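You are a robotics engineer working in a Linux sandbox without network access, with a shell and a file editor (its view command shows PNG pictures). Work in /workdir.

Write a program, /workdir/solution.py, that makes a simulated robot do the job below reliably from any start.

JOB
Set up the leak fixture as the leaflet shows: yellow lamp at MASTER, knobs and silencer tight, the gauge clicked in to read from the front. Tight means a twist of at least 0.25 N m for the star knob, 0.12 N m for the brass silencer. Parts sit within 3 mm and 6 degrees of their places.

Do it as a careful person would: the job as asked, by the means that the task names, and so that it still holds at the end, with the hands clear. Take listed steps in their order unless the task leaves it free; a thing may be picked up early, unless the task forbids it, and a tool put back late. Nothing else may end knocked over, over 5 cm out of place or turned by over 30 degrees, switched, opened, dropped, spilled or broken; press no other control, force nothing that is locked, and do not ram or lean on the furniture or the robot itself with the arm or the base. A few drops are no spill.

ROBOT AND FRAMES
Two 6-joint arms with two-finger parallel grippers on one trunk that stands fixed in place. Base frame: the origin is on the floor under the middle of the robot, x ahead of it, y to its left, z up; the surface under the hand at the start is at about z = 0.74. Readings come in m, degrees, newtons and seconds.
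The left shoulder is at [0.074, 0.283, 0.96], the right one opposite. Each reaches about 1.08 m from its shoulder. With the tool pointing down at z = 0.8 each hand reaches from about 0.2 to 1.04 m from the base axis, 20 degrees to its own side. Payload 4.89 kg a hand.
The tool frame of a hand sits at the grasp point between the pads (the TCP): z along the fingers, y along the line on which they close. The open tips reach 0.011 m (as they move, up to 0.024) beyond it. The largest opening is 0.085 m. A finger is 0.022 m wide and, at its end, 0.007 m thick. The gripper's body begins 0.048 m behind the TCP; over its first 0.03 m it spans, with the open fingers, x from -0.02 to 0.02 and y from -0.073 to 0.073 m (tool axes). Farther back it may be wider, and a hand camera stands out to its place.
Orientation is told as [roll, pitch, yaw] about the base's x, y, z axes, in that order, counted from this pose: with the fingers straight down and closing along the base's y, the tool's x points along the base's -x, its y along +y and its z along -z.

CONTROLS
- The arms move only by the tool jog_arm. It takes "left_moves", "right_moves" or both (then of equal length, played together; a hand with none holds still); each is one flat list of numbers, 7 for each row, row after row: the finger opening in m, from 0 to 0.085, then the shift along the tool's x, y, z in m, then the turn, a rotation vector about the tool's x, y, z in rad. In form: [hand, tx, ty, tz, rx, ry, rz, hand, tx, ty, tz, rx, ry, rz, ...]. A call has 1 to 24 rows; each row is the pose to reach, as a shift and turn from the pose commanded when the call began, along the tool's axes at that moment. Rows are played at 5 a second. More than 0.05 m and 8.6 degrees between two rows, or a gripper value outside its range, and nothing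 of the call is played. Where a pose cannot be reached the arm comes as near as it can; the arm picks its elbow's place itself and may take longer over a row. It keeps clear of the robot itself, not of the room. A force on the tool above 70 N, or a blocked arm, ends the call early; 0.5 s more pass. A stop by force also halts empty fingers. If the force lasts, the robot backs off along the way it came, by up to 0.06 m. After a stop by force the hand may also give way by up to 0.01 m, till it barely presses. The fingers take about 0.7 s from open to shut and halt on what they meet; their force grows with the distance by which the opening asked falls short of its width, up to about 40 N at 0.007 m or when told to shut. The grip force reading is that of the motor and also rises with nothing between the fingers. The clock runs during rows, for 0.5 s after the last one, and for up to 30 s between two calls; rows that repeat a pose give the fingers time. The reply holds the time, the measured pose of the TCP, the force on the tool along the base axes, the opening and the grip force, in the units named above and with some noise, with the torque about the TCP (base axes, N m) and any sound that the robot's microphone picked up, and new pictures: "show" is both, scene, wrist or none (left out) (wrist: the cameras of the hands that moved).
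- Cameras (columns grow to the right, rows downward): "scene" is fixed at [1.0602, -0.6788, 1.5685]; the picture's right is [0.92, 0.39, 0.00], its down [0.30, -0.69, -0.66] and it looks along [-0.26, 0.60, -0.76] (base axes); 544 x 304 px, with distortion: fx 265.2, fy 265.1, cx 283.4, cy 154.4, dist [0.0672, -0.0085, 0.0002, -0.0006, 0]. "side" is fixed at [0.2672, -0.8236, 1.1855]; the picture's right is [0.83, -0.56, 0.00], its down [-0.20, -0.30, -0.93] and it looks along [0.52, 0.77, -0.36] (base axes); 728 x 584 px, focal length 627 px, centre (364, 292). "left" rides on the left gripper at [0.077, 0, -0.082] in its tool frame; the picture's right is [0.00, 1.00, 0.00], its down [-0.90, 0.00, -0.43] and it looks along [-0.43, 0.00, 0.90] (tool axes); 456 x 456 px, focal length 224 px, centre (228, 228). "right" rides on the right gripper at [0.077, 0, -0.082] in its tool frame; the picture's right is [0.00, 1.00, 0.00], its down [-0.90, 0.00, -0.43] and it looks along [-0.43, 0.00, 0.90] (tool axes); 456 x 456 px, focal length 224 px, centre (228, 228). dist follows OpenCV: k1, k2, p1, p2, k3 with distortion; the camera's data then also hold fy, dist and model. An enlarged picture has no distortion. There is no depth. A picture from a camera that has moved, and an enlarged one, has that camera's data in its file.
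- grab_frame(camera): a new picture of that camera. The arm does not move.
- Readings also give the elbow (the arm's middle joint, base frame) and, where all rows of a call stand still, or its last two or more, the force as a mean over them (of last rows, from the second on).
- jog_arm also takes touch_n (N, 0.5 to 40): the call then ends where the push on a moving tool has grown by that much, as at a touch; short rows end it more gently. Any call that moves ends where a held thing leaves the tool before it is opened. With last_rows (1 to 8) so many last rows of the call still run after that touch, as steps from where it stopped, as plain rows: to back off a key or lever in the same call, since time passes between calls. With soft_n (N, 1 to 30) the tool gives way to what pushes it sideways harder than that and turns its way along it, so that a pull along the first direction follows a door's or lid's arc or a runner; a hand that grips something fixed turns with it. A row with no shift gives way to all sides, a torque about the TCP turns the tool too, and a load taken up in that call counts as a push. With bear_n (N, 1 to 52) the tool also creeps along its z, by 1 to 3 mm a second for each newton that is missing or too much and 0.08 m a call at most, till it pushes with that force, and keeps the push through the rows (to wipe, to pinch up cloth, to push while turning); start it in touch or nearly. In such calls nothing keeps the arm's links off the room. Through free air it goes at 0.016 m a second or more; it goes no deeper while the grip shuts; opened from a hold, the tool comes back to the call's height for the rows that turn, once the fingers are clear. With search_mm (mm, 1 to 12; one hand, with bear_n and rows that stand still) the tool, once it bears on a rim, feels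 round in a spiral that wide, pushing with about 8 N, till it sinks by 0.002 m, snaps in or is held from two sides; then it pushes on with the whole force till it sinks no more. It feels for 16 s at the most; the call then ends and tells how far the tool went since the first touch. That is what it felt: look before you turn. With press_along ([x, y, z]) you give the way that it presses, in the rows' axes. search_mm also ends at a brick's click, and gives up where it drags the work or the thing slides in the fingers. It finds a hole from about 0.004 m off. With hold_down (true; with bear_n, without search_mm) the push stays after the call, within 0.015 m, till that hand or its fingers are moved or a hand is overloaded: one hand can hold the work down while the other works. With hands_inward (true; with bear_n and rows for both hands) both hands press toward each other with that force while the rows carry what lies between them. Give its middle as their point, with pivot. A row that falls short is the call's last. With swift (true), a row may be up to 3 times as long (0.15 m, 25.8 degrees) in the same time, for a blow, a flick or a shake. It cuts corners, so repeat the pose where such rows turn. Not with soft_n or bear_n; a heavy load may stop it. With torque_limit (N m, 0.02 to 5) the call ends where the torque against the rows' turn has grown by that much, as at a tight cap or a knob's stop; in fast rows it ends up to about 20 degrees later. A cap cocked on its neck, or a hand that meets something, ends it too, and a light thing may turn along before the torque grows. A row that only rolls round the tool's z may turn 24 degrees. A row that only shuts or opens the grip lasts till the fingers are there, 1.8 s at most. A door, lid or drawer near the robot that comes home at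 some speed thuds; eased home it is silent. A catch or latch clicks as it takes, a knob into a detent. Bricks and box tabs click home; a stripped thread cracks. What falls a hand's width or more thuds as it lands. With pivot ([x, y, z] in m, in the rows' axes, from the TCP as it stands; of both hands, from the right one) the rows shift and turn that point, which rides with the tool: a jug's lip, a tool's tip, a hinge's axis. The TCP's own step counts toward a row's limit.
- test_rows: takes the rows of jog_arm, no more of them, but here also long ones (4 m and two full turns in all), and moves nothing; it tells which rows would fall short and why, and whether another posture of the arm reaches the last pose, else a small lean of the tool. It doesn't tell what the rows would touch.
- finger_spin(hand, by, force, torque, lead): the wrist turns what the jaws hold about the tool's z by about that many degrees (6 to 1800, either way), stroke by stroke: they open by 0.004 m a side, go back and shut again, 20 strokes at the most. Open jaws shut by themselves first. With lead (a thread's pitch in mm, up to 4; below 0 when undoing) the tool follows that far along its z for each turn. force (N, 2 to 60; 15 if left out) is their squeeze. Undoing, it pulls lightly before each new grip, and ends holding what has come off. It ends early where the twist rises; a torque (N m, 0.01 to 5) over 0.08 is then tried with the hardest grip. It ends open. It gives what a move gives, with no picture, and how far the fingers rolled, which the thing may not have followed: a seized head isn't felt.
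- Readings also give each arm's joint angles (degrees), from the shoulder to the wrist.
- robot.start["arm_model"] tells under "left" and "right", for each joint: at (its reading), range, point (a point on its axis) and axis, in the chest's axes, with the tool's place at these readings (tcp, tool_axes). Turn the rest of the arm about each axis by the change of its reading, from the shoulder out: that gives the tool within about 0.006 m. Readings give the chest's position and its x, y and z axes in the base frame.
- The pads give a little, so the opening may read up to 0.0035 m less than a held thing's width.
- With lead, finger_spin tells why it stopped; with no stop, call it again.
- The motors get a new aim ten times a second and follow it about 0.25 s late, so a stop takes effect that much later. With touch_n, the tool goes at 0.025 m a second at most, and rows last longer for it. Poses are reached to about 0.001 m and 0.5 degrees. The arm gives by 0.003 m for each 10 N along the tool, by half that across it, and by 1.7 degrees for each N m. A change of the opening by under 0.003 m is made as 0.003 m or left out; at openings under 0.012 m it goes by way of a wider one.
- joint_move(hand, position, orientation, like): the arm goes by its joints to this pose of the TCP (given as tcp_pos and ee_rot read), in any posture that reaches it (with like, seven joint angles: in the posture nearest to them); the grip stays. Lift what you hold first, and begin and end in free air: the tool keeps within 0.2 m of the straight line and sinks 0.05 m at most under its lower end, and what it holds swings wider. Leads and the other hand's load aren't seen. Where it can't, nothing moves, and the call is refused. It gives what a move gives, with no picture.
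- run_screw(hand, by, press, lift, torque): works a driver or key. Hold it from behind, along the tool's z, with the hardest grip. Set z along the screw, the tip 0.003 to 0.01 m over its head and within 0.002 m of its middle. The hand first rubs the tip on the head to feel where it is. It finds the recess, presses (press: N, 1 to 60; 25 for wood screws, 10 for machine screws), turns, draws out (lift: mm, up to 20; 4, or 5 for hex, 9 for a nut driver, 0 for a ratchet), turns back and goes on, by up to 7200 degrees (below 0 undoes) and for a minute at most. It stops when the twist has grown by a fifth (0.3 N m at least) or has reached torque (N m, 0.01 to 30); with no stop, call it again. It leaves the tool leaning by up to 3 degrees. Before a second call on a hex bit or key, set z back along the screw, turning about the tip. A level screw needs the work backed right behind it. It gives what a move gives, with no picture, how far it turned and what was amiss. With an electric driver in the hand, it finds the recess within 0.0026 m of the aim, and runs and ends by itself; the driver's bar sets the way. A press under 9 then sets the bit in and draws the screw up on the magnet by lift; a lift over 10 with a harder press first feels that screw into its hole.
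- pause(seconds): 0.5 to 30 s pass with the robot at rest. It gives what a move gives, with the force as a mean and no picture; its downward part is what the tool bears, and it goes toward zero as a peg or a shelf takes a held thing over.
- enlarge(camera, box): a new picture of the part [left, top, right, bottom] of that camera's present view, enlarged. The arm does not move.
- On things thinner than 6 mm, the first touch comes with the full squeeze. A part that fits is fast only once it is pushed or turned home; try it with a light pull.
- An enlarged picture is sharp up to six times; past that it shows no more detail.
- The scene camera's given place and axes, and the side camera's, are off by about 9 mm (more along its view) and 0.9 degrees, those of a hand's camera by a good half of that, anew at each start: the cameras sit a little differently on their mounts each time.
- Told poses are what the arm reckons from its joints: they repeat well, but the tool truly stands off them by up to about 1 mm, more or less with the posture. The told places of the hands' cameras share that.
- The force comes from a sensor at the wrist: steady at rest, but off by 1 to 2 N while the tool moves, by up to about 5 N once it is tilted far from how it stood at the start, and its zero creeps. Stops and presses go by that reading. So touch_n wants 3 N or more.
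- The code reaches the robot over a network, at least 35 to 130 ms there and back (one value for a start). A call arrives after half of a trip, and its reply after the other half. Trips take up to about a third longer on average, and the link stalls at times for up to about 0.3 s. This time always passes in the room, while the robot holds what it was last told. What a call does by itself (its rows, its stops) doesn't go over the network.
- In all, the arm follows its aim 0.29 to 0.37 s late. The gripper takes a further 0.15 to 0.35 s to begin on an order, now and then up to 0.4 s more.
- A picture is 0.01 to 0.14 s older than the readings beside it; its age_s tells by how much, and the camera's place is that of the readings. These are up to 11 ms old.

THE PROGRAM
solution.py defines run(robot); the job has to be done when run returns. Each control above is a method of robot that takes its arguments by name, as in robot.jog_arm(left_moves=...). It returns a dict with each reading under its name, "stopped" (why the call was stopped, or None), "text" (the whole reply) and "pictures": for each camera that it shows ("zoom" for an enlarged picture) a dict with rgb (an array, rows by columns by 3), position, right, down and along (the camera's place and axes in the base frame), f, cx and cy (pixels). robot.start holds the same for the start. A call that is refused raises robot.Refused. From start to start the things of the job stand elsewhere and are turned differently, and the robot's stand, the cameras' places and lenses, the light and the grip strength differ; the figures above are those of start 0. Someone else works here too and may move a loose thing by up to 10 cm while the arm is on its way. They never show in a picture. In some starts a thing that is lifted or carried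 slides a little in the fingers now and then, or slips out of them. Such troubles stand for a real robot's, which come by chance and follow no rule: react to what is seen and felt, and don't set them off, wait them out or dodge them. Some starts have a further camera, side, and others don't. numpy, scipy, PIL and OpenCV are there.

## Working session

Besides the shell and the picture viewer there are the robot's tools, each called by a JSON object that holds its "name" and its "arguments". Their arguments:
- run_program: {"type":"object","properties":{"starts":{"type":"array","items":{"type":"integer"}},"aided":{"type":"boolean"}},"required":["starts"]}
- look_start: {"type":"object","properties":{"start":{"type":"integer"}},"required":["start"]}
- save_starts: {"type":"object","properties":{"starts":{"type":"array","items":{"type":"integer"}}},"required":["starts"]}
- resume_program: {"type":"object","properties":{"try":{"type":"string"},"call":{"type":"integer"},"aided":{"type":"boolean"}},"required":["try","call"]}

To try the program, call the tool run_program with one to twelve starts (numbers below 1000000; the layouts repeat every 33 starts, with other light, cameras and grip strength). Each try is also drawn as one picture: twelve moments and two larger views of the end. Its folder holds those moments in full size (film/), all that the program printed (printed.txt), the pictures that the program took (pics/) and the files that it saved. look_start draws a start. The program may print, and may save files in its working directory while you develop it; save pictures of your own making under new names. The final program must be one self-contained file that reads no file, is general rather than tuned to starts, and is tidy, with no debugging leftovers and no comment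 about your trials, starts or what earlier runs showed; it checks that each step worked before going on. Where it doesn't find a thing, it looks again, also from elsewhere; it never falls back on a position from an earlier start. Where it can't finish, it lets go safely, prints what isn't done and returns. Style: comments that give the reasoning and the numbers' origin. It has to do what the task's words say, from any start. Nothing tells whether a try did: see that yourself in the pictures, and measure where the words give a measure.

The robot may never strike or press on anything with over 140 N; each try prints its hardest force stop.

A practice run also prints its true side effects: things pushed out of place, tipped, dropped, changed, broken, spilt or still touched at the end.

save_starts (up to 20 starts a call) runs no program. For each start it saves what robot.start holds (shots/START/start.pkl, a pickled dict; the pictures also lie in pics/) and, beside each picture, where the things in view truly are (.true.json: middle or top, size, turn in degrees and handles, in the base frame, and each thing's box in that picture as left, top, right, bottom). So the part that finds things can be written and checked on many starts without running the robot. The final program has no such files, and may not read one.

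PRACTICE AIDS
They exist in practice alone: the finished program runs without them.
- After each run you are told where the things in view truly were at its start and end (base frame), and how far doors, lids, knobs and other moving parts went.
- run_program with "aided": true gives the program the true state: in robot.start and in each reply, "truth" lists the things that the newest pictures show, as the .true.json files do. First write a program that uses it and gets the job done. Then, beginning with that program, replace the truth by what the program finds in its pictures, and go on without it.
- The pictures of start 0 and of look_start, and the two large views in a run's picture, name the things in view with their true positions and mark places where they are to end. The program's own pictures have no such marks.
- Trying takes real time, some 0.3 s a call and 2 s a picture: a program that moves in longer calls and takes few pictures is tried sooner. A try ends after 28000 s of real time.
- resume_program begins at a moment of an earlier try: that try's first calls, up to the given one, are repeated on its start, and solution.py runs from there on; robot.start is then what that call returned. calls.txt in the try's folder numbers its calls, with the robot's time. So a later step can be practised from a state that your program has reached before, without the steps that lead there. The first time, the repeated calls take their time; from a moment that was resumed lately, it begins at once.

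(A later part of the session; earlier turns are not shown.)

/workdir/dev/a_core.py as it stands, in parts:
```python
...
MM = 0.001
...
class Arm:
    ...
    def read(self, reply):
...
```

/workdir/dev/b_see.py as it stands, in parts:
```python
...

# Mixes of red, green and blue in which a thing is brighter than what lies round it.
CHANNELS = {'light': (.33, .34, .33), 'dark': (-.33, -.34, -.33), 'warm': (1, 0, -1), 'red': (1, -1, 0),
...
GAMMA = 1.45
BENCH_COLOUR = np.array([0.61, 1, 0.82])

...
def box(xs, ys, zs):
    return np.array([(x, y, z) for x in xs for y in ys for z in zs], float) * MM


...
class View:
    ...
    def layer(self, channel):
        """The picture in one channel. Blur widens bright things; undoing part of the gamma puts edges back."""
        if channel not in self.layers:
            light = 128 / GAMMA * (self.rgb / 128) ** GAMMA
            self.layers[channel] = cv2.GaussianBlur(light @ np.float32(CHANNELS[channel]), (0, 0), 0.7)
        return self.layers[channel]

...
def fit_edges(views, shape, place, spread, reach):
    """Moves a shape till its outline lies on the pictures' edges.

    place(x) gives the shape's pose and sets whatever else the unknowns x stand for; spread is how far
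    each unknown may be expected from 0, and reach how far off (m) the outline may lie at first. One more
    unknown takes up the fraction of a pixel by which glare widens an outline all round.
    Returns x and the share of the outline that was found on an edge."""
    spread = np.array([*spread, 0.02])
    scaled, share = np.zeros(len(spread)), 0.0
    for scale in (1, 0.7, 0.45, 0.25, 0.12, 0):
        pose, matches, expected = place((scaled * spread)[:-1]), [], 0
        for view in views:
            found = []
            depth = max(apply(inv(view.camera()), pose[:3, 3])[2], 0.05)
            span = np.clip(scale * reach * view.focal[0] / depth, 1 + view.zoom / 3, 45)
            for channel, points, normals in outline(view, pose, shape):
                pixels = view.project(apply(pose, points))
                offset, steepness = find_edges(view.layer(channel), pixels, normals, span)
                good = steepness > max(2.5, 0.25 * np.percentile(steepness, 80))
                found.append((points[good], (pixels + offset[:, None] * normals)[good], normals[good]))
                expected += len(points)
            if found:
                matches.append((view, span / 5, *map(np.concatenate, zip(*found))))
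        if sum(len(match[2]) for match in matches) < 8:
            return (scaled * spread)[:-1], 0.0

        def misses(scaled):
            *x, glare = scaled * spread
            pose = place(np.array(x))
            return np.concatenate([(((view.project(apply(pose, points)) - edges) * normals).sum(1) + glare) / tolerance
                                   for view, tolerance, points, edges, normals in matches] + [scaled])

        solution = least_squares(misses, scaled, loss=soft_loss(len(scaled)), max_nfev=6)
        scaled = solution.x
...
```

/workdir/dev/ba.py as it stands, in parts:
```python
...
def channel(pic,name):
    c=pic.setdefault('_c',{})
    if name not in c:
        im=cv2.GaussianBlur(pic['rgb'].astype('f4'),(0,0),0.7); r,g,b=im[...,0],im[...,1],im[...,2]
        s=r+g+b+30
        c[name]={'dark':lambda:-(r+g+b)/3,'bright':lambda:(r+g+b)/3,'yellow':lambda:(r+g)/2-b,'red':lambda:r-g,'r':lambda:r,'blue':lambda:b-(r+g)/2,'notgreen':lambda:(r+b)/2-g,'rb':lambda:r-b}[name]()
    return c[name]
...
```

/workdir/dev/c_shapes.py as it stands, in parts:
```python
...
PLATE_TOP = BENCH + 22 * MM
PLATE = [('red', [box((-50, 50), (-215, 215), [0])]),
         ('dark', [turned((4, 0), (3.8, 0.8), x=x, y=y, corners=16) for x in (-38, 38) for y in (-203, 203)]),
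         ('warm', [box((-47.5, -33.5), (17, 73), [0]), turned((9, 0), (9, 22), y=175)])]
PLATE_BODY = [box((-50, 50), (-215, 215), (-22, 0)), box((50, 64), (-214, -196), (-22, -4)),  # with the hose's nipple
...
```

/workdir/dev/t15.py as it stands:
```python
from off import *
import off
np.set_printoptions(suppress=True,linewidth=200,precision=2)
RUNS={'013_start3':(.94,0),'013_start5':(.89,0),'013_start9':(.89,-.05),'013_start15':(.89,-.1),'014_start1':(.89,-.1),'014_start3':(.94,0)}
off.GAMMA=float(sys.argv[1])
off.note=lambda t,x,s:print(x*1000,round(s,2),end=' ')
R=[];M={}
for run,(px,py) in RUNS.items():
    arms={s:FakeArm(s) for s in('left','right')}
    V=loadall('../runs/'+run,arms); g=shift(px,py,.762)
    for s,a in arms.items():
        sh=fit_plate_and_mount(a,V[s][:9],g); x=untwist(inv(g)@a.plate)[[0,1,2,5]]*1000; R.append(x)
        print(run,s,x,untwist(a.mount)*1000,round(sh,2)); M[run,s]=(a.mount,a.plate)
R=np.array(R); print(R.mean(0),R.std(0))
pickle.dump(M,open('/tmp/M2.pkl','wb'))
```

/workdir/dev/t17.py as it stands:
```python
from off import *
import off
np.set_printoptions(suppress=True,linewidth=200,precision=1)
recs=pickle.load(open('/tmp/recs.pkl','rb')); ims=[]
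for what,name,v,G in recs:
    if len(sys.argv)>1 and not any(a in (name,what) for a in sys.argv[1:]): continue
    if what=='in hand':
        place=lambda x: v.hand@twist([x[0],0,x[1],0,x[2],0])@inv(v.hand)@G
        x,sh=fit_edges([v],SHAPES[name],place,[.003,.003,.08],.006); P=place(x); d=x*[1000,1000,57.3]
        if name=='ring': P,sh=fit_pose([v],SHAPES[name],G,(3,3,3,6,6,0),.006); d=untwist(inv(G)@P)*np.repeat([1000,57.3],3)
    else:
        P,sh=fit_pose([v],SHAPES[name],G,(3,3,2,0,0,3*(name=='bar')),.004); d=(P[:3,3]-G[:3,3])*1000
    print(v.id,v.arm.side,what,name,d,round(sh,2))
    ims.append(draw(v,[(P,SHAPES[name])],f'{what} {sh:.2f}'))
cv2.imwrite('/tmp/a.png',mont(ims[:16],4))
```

View /tmp/a.png

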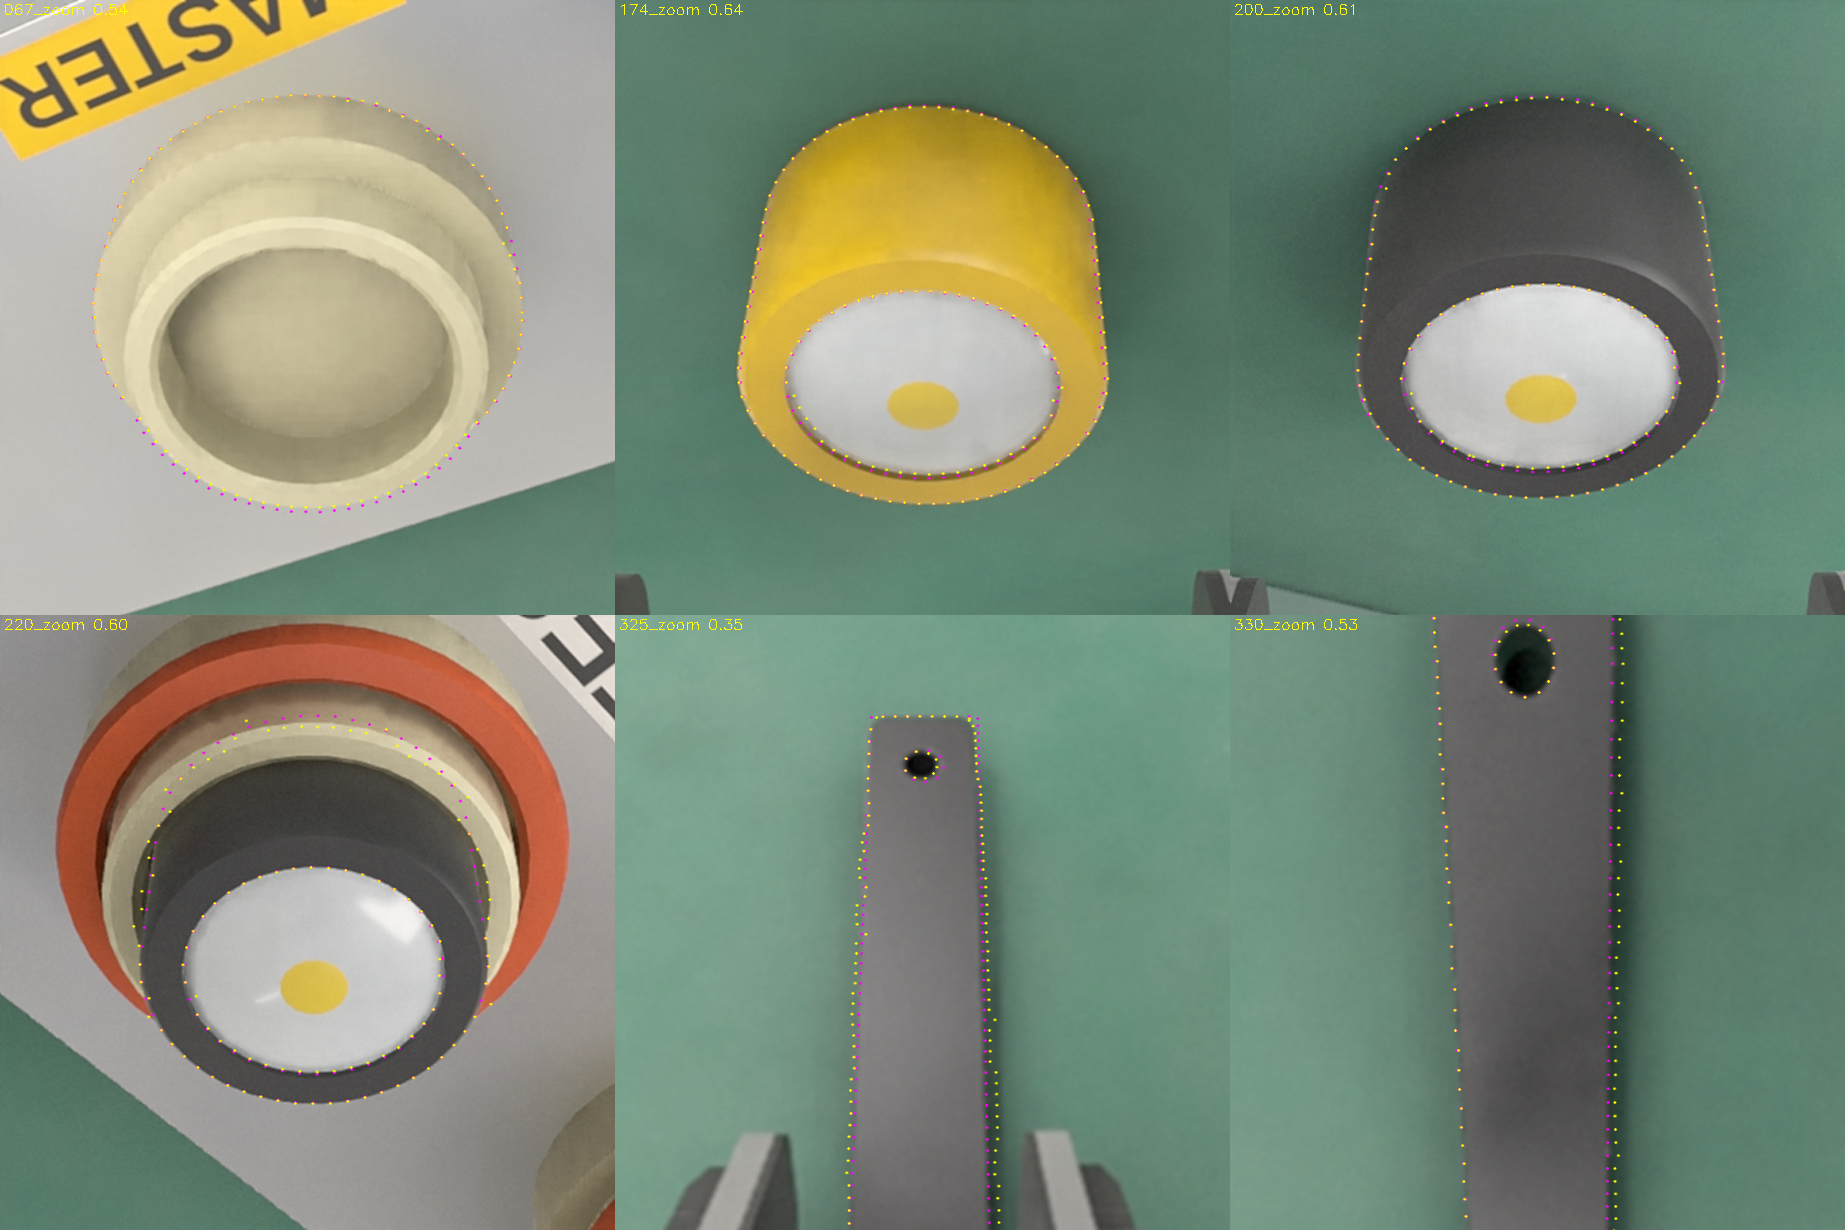

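```bash
cd /workdir/dev; python3 - <<'E'
s=open('b_see.py').read()
a=s.index("# Mixes of red"); b=s.index("BENCH_COLOUR = ")
s=s[:a]+'''# Mixes of red, green and blue in which a thing is brighter than what lies round it, with the power to
# which the values are raised first. Blur widens bright things, and 1.45 puts their edges back where they
# belong; a power near 0 compares colours by their ratios, so that shade and shadows drop out.
CHANNELS = {'light': (.33, .34, .33, 1.45), 'dark': (-.33, -.34, -.33, 1.45), 'metal': (1, -1, 0, 1.45),
            'brass': (1, 0, -1, 1.45), 'pale': (0, 0, 1, 1), 'grey': (1, 0, 0, 1), 'warm': (1, 0, -1, .2),
            'red': (1, -1, 0, .5), 'blue': (-.5, -.5, 1, .2), 'black': (.8, -1, 0, .1)}
'''+s[b:]
s=s.replace('''        """The picture in one channel. Blur widens bright things; undoing part of the gamma puts edges back."""
''','')
s=s.replace('''            light = 128 / GAMMA * (self.rgb / 128) ** GAMMA
            self.layers[channel] = cv2.GaussianBlur(light @ np.float32(CHANNELS[channel]), (0, 0), 0.7)
''','''            *mix, power = CHANNELS[channel]
            light = 128 / power * ((cv2.GaussianBlur(self.rgb, (0, 0), 0.1) + 8) / 128) ** power
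            self.layers[channel] = cv2.GaussianBlur(light @ np.float32(mix), (0, 0), 0.7)
''').replace("(cv2.GaussianBlur(self.rgb, (0, 0), 0.1) + 8)","(self.rgb + 8)")
s=s.replace("matches.append((view, span / 5, *map(np.concatenate, zip(*found))))","matches.append((view, span / 5, *map(np.concatenate, zip(*found))))")
s=s.replace("span = np.clip(scale * reach * view.focal[0] / depth, 1 + view.zoom / 3, 45)","span = np.clip(max(scale * reach, 0.8 * MM) * view.focal[0] / depth, 1.5, 45)")
s=s.replace("for scale in (1, 0.7, 0.45, 0.25, 0.12, 0):","for scale in (1, 0.7, 0.45, 0.25, 0.12, 0):")
open('b_see.py','w').write(s)
s=open('c_shapes.py').read()
s=s.replace("PLATE = [('red', [","PLATE = [('metal', [").replace("('warm', [box((-47.5","('brass', [box((-47.5")
open('c_shapes.py','w').write(s)
E
python3 t15.py 1.45 | tail -13 | cut -c55-; python3 t16.py; sed -i 's/(3,3,2,0,0,3/(3,3,0,0,0,3/' t17.py; python3 t17.py | sort -k3,5 -s | awk '{printf "%s%s", $0, (NR%2?"  |  ":"\n")}'
```

```text
3 left [0.09 1.35 0.39 2.05] [ 6.34 -0.85  8.28  5.57  4.44  4.11] 0.86
 right [ 0.23 -0.   -0.18  0.19] [-0.56 -2.77 -2.57  4.11  1.06  9.51] 0.89
start5 left [ 0.77  0.74 -0.2   0.53] [0.35 6.   0.21 0.51 6.57 3.01] 0.77
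start5 right [-0.01 -0.69  0.55  0.25] [-1.08 -5.41  0.47 -3.32  7.44 -7.17] 0.75
start9 left [ 1.23  0.92 -0.04  2.34] [-4.57 -0.39 -1.53 -3.76  5.83 -4.8 ] 0.86
rt9 right [-1.1   0.05 -0.09 -0.05] [-5.44 -4.22 -3.37 -5.94  6.78  6.92] 0.75
art15 left [-1.01 -0.44  0.84 -2.33] [-1.68 -0.24  5.62 -3.65  0.53  6.55] 0.69
start15 right [ 0.17  0.52 -0.95  0.21] [-0.67  5.02  0.97 -1.24  0.46 -2.45] 0.9
1 left [-1.91 -1.42 -0.05 -1.71] [ 3.24 -3.75  0.32 -2.06 -6.02 10.87] 0.72
start1 right [ 0.06 -0.03  0.3  -0.36] [-4.01 -0.4  -3.38  1.28 -3.5   5.62] 0.64
3 left [-0.09  1.29  0.34  0.33] [ 6.5  -0.83  8.31  5.43  3.74  5.47] 0.86
 right [ 0.28 -0.09  0.19  0.03] [-0.45 -2.85 -2.56  3.25  0.12  9.55] 0.89

250_zoom left check bell [ 0.4 -0.1  0. ] 0.94  |  278_zoom left check bell [-0.2  0.1  0. ] 0.97
220_zoom right check black lamp [-0.9 -0.4  0. ] 0.67  |  095_zoom right check nest [ 0.3 -0.2  0. ] 0.7
075_zoom left check nest [ 0.2 -0.1  0. ] 0.71  |  104_zoom right check nest [-0.3  0.2  0. ] 0.82
067_zoom left check nest [-0.4 -0.2  0. ] 0.7  |  145_zoom right check ring [-0.4 -0.7  0. ] 0.74
169_zoom left check ring [-0.7 -0.9  0. ] 0.38  |  191_zoom left check yellow lamp [-0.9  0.4  0. ] 0.64
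287_zoom right hover bar [ 0.5 -0.2  0. ] 0.93  |  325_zoom left hover bar [ 0.8 -0.9  0. ] 0.88
332_zoom left hover bar [ 0.5 -1.   0. ] 0.9  |  340_zoom left hover bar [ 0.4 -1.   0. ] 0.84
347_zoom left hover bar [ 0.4 -0.9  0. ] 0.89  |  355_zoom left hover bar [ 0.8 -0.7  0. ] 0.88
228_zoom left hover bell [0.5 0.3 0. ] 0.92  |  256_zoom left hover bell [0.9 0.2 0. ] 0.94
235_zoom left hover bell [1.  0.3 0. ] 0.92  |  263_zoom left hover bell [1.2 0.2 0. ] 0.95
200_zoom right hover black lamp [0.7 0.3 0. ] 0.95  |  077_zoom right hover nest [ 0.2 -0.   0. ] 0.87
049_zoom left hover nest [-0.2  0.4  0. ] 0.96  |  049_zoom left hover nest [0.3 0.4 0. ] 0.88
085_zoom right hover nest [0.5 0.1 0. ] 0.89  |  101_zoom right hover ring [ 0.3 -0.2  0. ] 0.91
153_zoom left hover ring [ 1. -0.  0.] 0.89  |  118_zoom right hover ring [ 0.3 -0.3  0. ] 0.88
143_zoom right hover ring [ 0.3 -0.4  0. ] 0.85  |  151_zoom right hover ring [ 0.6 -0.2  0. ] 0.87
158_zoom right hover ring [ 0.5 -0.1  0. ] 0.87  |  110_zoom right hover ring [0.3 0.1 0. ] 0.87
129_zoom right hover ring [0.5 0.  0. ] 0.92  |  131_zoom right hover ring [0.5 0.  0. ] 0.87
174_zoom left hover yellow lamp [ 1.  -0.3  0. ] 0.88  |  295_zoom right in hand bar [ 3.   4.9 -1.7] 0.82
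297_zoom right in hand bar [ 2.4  4.9 -1.4] 0.79  |  299_zoom right in hand bar [ 1.9  5.  -1.1] 0.82
310_zoom right in hand bar [ 6.2  0.6 -3.6] 0.93  |  243_zoom left in hand bell [-1.   1.1 -0.3] 1.0
271_zoom left in hand bell [-1.2  1.1  0.5] 0.75  |  208_zoom right in hand black lamp [-1.2  1.1 -0.1] 0.77
210_zoom right in hand black lamp [-1.2  1.1 -0.2] 0.73  |  058_zoom left in hand nest [-1.4 -0.1 -0.3] 0.98
086_zoom right in hand nest [-0.4  0.4 -0. ] 0.86  |  059_zoom left in hand nest [-1.3  0.8 -0.2] 0.99
061_zoom left in hand nest [-1.3  0.9 -0.3] 1.0  |  094_zoom right in hand nest [-0.1  0.6 -0.9] 0.97
109_zoom right in hand ring [-8.3  0.4 -1.9  2.6 11.6  0. ] 1.0  |  116_zoom right in hand ring [-9.4  0.7  1.8 -2.8 12.3 -0. ] 0.86
137_zoom right in hand ring [-0.1  0.8  0.7 -2.4  4.4 -0. ] 1.0  |  161_zoom left in hand ring [-1.7 -0.8 -0.4  2.   2.4  0. ] 1.0
182_zoom left in hand yellow lamp [-1.7  1.7 -0.3] 0.71  |  184_zoom left in hand yellow lamp [-2.1  2.3  0.2] 0.79
330_zoom left inspect bar [ 0.5 -0.1  0. ] 0.88  |  345_zoom left inspect bar [ 0.6 -0.   0. ] 0.87
352_zoom left inspect bar [ 0.6 -0.1  0. ] 0.85  |  323_zoom left inspect bar [-0.1  0.6  0. ] 0.48
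285_zoom right inspect bar [-0.3 -0.   0. ] 0.91  |  338_zoom left inspect bar [0.6 0.1 0. ] 0.87
225_zoom left inspect bell [0.6 0.2 0. ] 0.84  |  233_zoom left inspect bell [0.6 0.2 0. ] 0.86
254_zoom left inspect bell [0.6 0.2 0. ] 0.87  |  261_zoom left inspect bell [0.7 0.2 0. ] 0.87
198_zoom right inspect black lamp [0.4 0.1 0. ] 1.0  |  082_zoom right inspect nest [-0.   0.2  0. ] 0.72
047_zoom left inspect nest [-0.2  0.4  0. ] 0.7  |  075_zoom right inspect nest [0.1 0.1 0. ] 0.78
047_zoom left inspect nest [0.2 0.4 0. ] 0.54  |  098_zoom right inspect ring [ 0.4 -0.2  0. ] 0.79
127_zoom right inspect ring [ 0.4 -0.1  0. ] 0.77  |  151_zoom left inspect ring [ 0.5 -0.1  0. ] 0.77
108_zoom right inspect ring [ 0.4 -0.   0. ] 0.77  |  116_zoom right inspect ring [ 0.4 -0.1  0. ] 0.75
128_zoom right inspect ring [ 0.4 -0.1  0. ] 0.76  |  141_zoom right inspect ring [ 0.4 -0.1  0. ] 0.75
148_zoom right inspect ring [ 0.4 -0.1  0. ] 0.75  |  156_zoom right inspect ring [ 0.4 -0.1  0. ] 0.76
172_zoom left inspect yellow lamp [ 0.6 -0.1  0. ] 0.94  |  
```

```bash
cd /workdir/dev; python3 - <<'E'
s=open('b_see.py').read()
s=s.replace("spread = np.array([*spread, 0.02])","spread = np.array([*spread, 0.5])")
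s=s.replace('''        if sum(len(match[2]) for match in matches) < 8:
            return (scaled * spread)[:-1], 0.0
''','''        count = sum(len(match[2]) for match in matches)
        if count < 8:
            return (scaled * spread)[:-1], 0.0
        weight = np.sqrt(count / 15 / len(matches))  # neighbouring edge points err alike: a picture counts as 15
''')
s=s.replace("for view, tolerance, points, edges, normals in matches] + [scaled])","for view, tolerance, points, edges, normals in matches] + [weight * scaled])")
open('b_see.py','w').write(s)
E
python3 t15.py 1.45 | tail -13 | cut -c55-; python3 t16.py; python3 t17.py | sort -k3,5 -s | awk '{printf "%s%s", $0, (NR%2?"  |  ":"\n")}' | grep -v "hover ring\|inspect ring"
```

```text
3 left [0.12 1.35 0.29 2.17] [ 6.32 -0.83  8.25  5.65  4.53  3.99] 0.86
rt3 right [ 0.25  0.01 -0.22  0.12] [-0.55 -2.75 -2.59  4.17  1.05  9.59] 0.89
start5 left [ 0.76  0.74 -0.19  0.51] [0.35 6.01 0.19 0.52 6.55 3.03] 0.77
start5 right [ 0.02 -0.66  0.5   0.15] [-1.07 -5.39  0.44 -3.28  7.39 -7.08] 0.75
start9 left [ 1.24  0.93 -0.05  2.34] [-4.57 -0.34 -1.6  -3.68  5.82 -4.79] 0.86
rt9 right [-1.06  0.1  -0.13 -0.14] [-5.43 -4.2  -3.41 -5.91  6.76  7.06] 0.74
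tart15 left [-1.01 -0.44  0.82 -2.33] [-1.69 -0.22  5.58 -3.57  0.59  6.54] 0.69
tart15 right [ 0.15  0.51 -0.83  0.25] [-0.67  5.01  0.97 -1.28  0.4  -2.55] 0.91
art1 left [-1.92 -1.42 -0.03 -1.8 ] [ 3.25 -3.74  0.29 -2.1  -5.99 10.94] 0.72
 right [ 0.05 -0.03  0.31 -0.32] [-4.02 -0.4  -3.4   1.32 -3.44  5.61] 0.64
3 left [-0.07  1.29  0.27  0.46] [ 6.49 -0.81  8.28  5.53  3.8   5.3 ] 0.86
 right [ 0.3  -0.09  0.15 -0.02] [-0.44 -2.83 -2.59  3.31  0.08  9.64] 0.89

250_zoom left check bell [ 0.4 -0.1  0. ] 0.95  |  278_zoom left check bell [-0.2  0.1  0. ] 0.98
220_zoom right check black lamp [-0.9 -0.4  0. ] 0.67  |  095_zoom right check nest [ 0.2 -0.3  0. ] 0.95
104_zoom right check nest [-0.3  0.2  0. ] 0.94  |  067_zoom left check nest [-0.6 -0.1  0. ] 0.85
075_zoom left check nest [0.2 0.1 0. ] 0.99  |  145_zoom right check ring [-0.4 -0.7  0. ] 0.74
169_zoom left check ring [-0.7 -0.9  0. ] 0.39  |  191_zoom left check yellow lamp [-0.9  0.4  0. ] 0.62
287_zoom right hover bar [ 0.7 -0.3  0. ] 0.92  |  325_zoom left hover bar [ 0.8 -1.1  0. ] 0.88
332_zoom left hover bar [ 0.5 -1.3  0. ] 0.9  |  340_zoom left hover bar [ 0.3 -1.2  0. ] 0.88
347_zoom left hover bar [ 0.4 -1.1  0. ] 0.89  |  355_zoom left hover bar [ 0.7 -1.   0. ] 0.89
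228_zoom left hover bell [0.5 0.2 0. ] 0.92  |  256_zoom left hover bell [0.9 0.2 0. ] 0.94
235_zoom left hover bell [1.  0.3 0. ] 0.92  |  263_zoom left hover bell [1.2 0.2 0. ] 0.95
200_zoom right hover black lamp [0.7 0.3 0. ] 0.97  |  049_zoom left hover nest [-0.2  0.4  0. ] 0.97
049_zoom left hover nest [0.3 0.4 0. ] 0.96  |  077_zoom right hover nest [0.3 0.  0. ] 0.96
174_zoom left hover yellow lamp [ 1.1 -0.4  0. ] 0.81  |  295_zoom right in hand bar [ 1.1  0.8 -0.7] 0.8
297_zoom right in hand bar [ 1.   1.1 -0.7] 0.83  |  299_zoom right in hand bar [ 0.7  0.9 -0.5] 0.82
310_zoom right in hand bar [ 3.7 -1.1 -2.3] 0.93  |  243_zoom left in hand bell [-1.   1.1 -0.2] 1.0
271_zoom left in hand bell [-1.1  0.9  0.6] 0.75  |  208_zoom right in hand black lamp [-1.2  1.1 -0.1] 0.76
210_zoom right in hand black lamp [-1.2  1.1 -0.2] 0.73  |  058_zoom left in hand nest [-1.4 -0.2 -0.3] 0.98
086_zoom right in hand nest [-0.4  0.4 -0. ] 0.86  |  059_zoom left in hand nest [-1.2  0.8 -0.2] 0.99
061_zoom left in hand nest [-1.3  0.8 -0.3] 1.0  |  094_zoom right in hand nest [-0.1  0.6 -0.8] 0.97
109_zoom right in hand ring [-8.   0.2 -2.3  2.5 11.4  0. ] 1.0  |  116_zoom right in hand ring [-8.4  0.1  0.4 -3.3 11.6 -0. ] 0.99
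137_zoom right in hand ring [ 0.2  0.6  0.3 -2.6  4.1 -0. ] 1.0  |  161_zoom left in hand ring [-1.5 -0.7 -0.6  2.   2.3 -0. ] 1.0
182_zoom left in hand yellow lamp [-1.6  1.5 -0.3] 0.72  |  184_zoom left in hand yellow lamp [-1.6  1.6  0.4] 0.71
323_zoom left inspect bar [ 0.4 -0.1  0. ] 0.59  |  285_zoom right inspect bar [-0.3  0.   0. ] 0.91
330_zoom left inspect bar [0.5 0.  0. ] 0.86  |  338_zoom left inspect bar [0.6 0.2 0. ] 0.88
345_zoom left inspect bar [0.6 0.2 0. ] 0.87  |  352_zoom left inspect bar [0.6 0.1 0. ] 0.86
254_zoom left inspect bell [0.6 0.2 0. ] 0.87  |  225_zoom left inspect bell [0.7 0.2 0. ] 0.84
233_zoom left inspect bell [0.7 0.2 0. ] 0.86  |  261_zoom left inspect bell [0.7 0.2 0. ] 0.87
198_zoom right inspect black lamp [0.4 0.1 0. ] 1.0  |  047_zoom left inspect nest [-0.   0.4  0. ] 0.97
082_zoom right inspect nest [0.  0.2 0. ] 1.0  |  075_zoom right inspect nest [0.2 0.1 0. ] 0.95
172_zoom left inspect yellow lamp [ 0.6 -0.1  0. ] 0.98  |  
```

```bash
cd /workdir/dev && cat mk && wc -l *.py && cat a_core.py
```

```text
#!/bin/bash
cd /workdir/dev; cat a_core.py b_see.py c_shapes.py d_find.py e_plan.py f_job.py z_dev.py $1 > ../solution.py; python3 -m pyflakes ../solution.py 2>/dev/null || python3 -m py_compile ../solution.py; date
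   220 a_core.py
   242 b_see.py
    94 ba.py
    20 ba2.py
    19 ba3.py
    22 ba4.py
    62 c_shapes.py
   261 d_find.py
    28 e1.py
    22 e2.py
    19 e3.py
   126 e_plan.py
   400 f_job.py
    38 lib0.py
    18 m.py
    18 mont.py
    42 off.py
    26 ortho.py
    21 t1.py
    10 t10.py
    16 t11.py
     7 t12.py
    33 t13.py
    18 t14.py
    15 t15.py
    24 t16.py
    15 t17.py
    14 t18.py
    23 t2.py
     5 t3.py
    24 t4.py
    19 t5.py
    11 t6.py
    50 t7.py
    16 t8.py
    30 t9.py
    29 vt.py
    19 x1.py
    21 x2.py
    13 x3.py
    55 x4.py
    20 x5.py
    48 x_common.py
    14 z_dev.py
  2247 total
from collections import namedtuple
from copy import copy
from functools import cache
from itertools import combinations, product

import cv2
import numpy as np
from scipy.optimize import least_squares
from scipy.spatial.transform import Rotation

MM = 0.001
BENCH = 0.74
UP = np.array([0.0, 0.0, 1.0])


# ---------------------------------------------------------------- poses (4 x 4 matrices)

def shift(x=0.0, y=0.0, z=0.0):
    pose = np.eye(4)
    pose[:3, 3] = x, y, z
    return pose


def turn(axis, degrees):
    i, j = {'x': (1, 2), 'y': (2, 0), 'z': (0, 1)}[axis]
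    pose = np.eye(4)
    pose[i, i] = pose[j, j] = np.cos(np.radians(degrees))
    pose[j, i] = np.sin(np.radians(degrees))
    pose[i, j] = -pose[j, i]
    return pose


def twist(vector):
    """Pose from a shift and a rotation vector."""
    pose = shift(*vector[:3])
    pose[:3, :3] = cv2.Rodrigues(np.array(vector[3:6], float))[0]
    return pose


def untwist(pose):
    return np.r_[pose[:3, 3], Rotation.from_matrix(pose[:3, :3]).as_rotvec()]


def apply(pose, points):
    return np.asarray(points) @ pose[:3, :3].T + pose[:3, 3]


def wrap(degrees, period=360):
    return (degrees + period / 2) % period - period / 2


def yaw_of(pose):
    """Heading read off the y axis, which stays level when a hand tilts."""
    return np.degrees(np.arctan2(-pose[0, 1], pose[1, 1]))


def lean_of(pose):
    return np.degrees(np.arccos(np.clip(pose[2, 2], -1, 1)))


def raised(pose, height):
    return shift(z=height) @ pose


def hand_pose(point, yaw, tilt=0.0):
    """Fingers down, turned by yaw, then tilted about their closing line to point ahead."""
    return shift(*point) @ turn('z', yaw) @ turn('y', 180 - tilt)


inv = np.linalg.inv


class Trouble(Exception):
    """A step did not work as planned."""


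# ---------------------------------------------------------------- the arms

WIDE = 0.085
CAMERA = shift(0.0766, 0, -0.0818) @ turn('y', -25.44) @ turn('z', 90)


def tip_depth(opening):
    """How far the finger tips reach beyond the TCP (measured by touching the bench)."""
    return np.interp(opening / MM, [0, 6, 20, 37, 48, 58, 70, 85],
                     [23.9, 24.2, 24.1, 22.8, 21.2, 19.2, 16.2, 11.0]) * MM


class Arm:
    # Link lengths from robot.start['arm_model']: upper arm and forearm together, the sideways
    # offset of the wrist, and the two wrist links.
    LINKS, OFFSET, WRIST, TOOL = 0.817, 0.134, 0.100, 0.242
    STRETCH = 0.811  # leaves the elbow bent by 14 degrees, where the arm still tracks well
    ROLL = 168       # the last joint ends at 175 degrees

    def __init__(self, robot, side):
        self.robot, self.side = robot, side
        self.sign = 1 if side == 'left' else -1
        self.base = np.array([0.06, 0.42 * self.sign, 0.96])
        self.home = hand_pose((0.6, 0.45 * self.sign, 1.04), 0)
        self.plate = None  # the plate's pose as this arm reckons it
        self.mount = np.eye(4)  # how the camera truly sits against its told place
        self.lens = robot.start['pictures'].get(side) or robot.grab_frame(camera=side)['pictures'][side]
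        self.read(robot.start)
        self.grip = min(WIDE, self.width)

    def read(self, reply):
        self.reply = reply
        self.pose = shift(*reply[self.side + '_tcp_pos'])
        roll, pitch, yaw = reply[self.side + '_ee_rot']
        self.pose = self.pose @ turn('z', yaw) @ turn('y', pitch) @ turn('x', roll) @ turn('y', 180)
        self.width = reply[self.side + '_width']
        self.force = np.array(reply.get(self.side + '_mean force', reply[self.side + '_contact_force']))
        self.moment = np.array(reply[self.side + '_moment'])
        log(self)
        return reply['stopped']

    def posture(self, pose):
        """Distance from shoulder to wrist, and the last joint's angle, for one or many poses."""
        along = pose[..., :3, 2]
        wrist = pose[..., :3, 3] - self.TOOL * along - self.base
        radius = np.maximum(np.hypot(wrist[..., 0], wrist[..., 1]), self.OFFSET)
        heading = np.arctan2(wrist[..., 1], wrist[..., 0]) + self.sign * np.arcsin(self.OFFSET / radius)
        across = np.stack([-np.sin(heading), np.cos(heading), 0 * heading], -1)
        ahead = np.cross(along, across)
        ahead /= np.linalg.norm(ahead, axis=-1, keepdims=True)
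        wrist = wrist - self.WRIST * ahead + self.sign * self.OFFSET * across
        roll = np.arctan2(-(ahead * pose[..., :3, 1]).sum(-1), -(ahead * pose[..., :3, 0]).sum(-1))
        return np.linalg.norm(wrist, axis=-1), np.degrees(roll)

    def reaches(self, pose, margin=0.0):
        stretch, roll = self.posture(pose)
        return (stretch < self.STRETCH - margin) & (np.abs(roll) < self.ROLL)

    def within_reach(self, pose):
        """The pose, drawn towards the shoulder as far as the arm's length asks."""
        for _ in range(4):
            excess = self.posture(pose)[0] - self.STRETCH
            if excess <= 0:
                break
            inward = (self.base - pose[:3, 3]) * [1, 1, 0]
            pose = shift(*inward * excess / np.linalg.norm(inward)) @ pose
        return pose

    def line(self, start, goal, step):
        """Poses from start to goal, turning the way round that the last joint allows."""
        swing = wrap(yaw_of(goal) - yaw_of(start))
        roll = self.posture(goal)[1] - self.posture(start)[1]
        swing += 360 * round((roll - swing) / 360)
        first, last = turn('z', -yaw_of(start)) @ start, turn('z', -yaw_of(goal)) @ goal
        first[:3, 3] = last[:3, 3] = 0
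        tilt = untwist(inv(first) @ last)
        way = goal[:3, 3] - start[:3, 3]
        angle = np.hypot(swing, np.degrees(np.linalg.norm(tilt)))
        count = int(max(np.linalg.norm(way) / step, angle / 7.5)) + 1
        return [shift(*start[:3, 3] + way * t) @ turn('z', yaw_of(start) + swing * t) @ first @ twist(tilt * t)
                for t in np.arange(1, count + 1) / count]

    def play(self, poses, **options):
        """Runs the poses as rows. Returns why the arm stopped early, or None."""
        origin = self.pose
        for at in range(0, len(poses), 23):
            chunk = poses[at:at + 23]
            rows = [float(v) for pose in chunk for v in (self.grip, *untwist(inv(origin) @ pose))]
            stopped = self.read(self.robot.jog_arm(**{self.side + '_moves': rows}, **options))
            if stopped:
                return stopped
            origin = chunk[-1]
        return None

    def move(self, *goals, step=0.035, rest=1, **options):
        poses, start = [], self.pose
        for goal in goals:
            poses += self.line(start, goal, step)
            start = goal
        return self.play([self.within_reach(pose) for pose in poses + [start] * rest], **options)

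    def settle(self, goal):
        """Trims away the millimetre by which a long move may miss."""
        for _ in range(2):
            error = untwist(inv(self.pose) @ goal)
            if np.linalg.norm(error[:3]) < 0.3 * MM and np.linalg.norm(error[3:]) < 0.005:
                break
            self.move(goal, rest=2)

        self.grip = float(np.clip(opening, 0, WIDE))
        return self.play([self.pose] * 2)

    def holds(self, width):
        """Whether the shut fingers have a thing this wide between them; the pads give by up to 3.5 mm."""
        note('holds', self.width * 1000, width * 1000, self.reply[self.side + '_grip_force'])
        return max(width - 4.5 * MM, MM) < self.width < width + 2.5 * MM

    def touch(self, goal, force=5.0, step=0.004):
        """Creeps to the goal; tells whether something was met on the way."""
        return bool(self.move(goal, step=step, touch_n=force))

    def bear(self, force, rows=4, **options):
        """Presses straight down with this force, then takes back what the arm has given (0.3 mm a newton)."""
        free = self.force[2]
        self.play([self.pose] * rows, bear_n=force, press_along=[float(v) for v in -self.pose[2, :3]], **options)
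        heard = self.reply.get('heard') or ''
        self.play([raised(self.pose, 0.3 * MM * max(self.force[2] - free - 2, 0))] * 2)
        return heard

    def picture(self):
        return View(self.robot.grab_frame(camera=self.side)['pictures'][self.side], self)

    def close_up(self, point, radius):
        """An enlarged picture of the ball of this radius round the point."""
        lens = self.lens
        size = lens['rgb'].shape[0]
        x, y, z = apply(inv(self.pose @ CAMERA @ self.mount), point)
        half = np.clip(lens['f'] * radius * np.linalg.norm([x, y, z]) / z ** 2, size / 12, size / 2)
        u, v = np.clip([lens['cx'] + lens['f'] * x / z, lens['cy'] + lens['f'] * y / z], half, size - half)
        box = [int(u - half), int(v - half), int(u - half) + int(2 * half), int(v - half) + int(2 * half)]
        return View(self.robot.enlarge(camera=self.side, box=box)['pictures']['zoom'], self)
```

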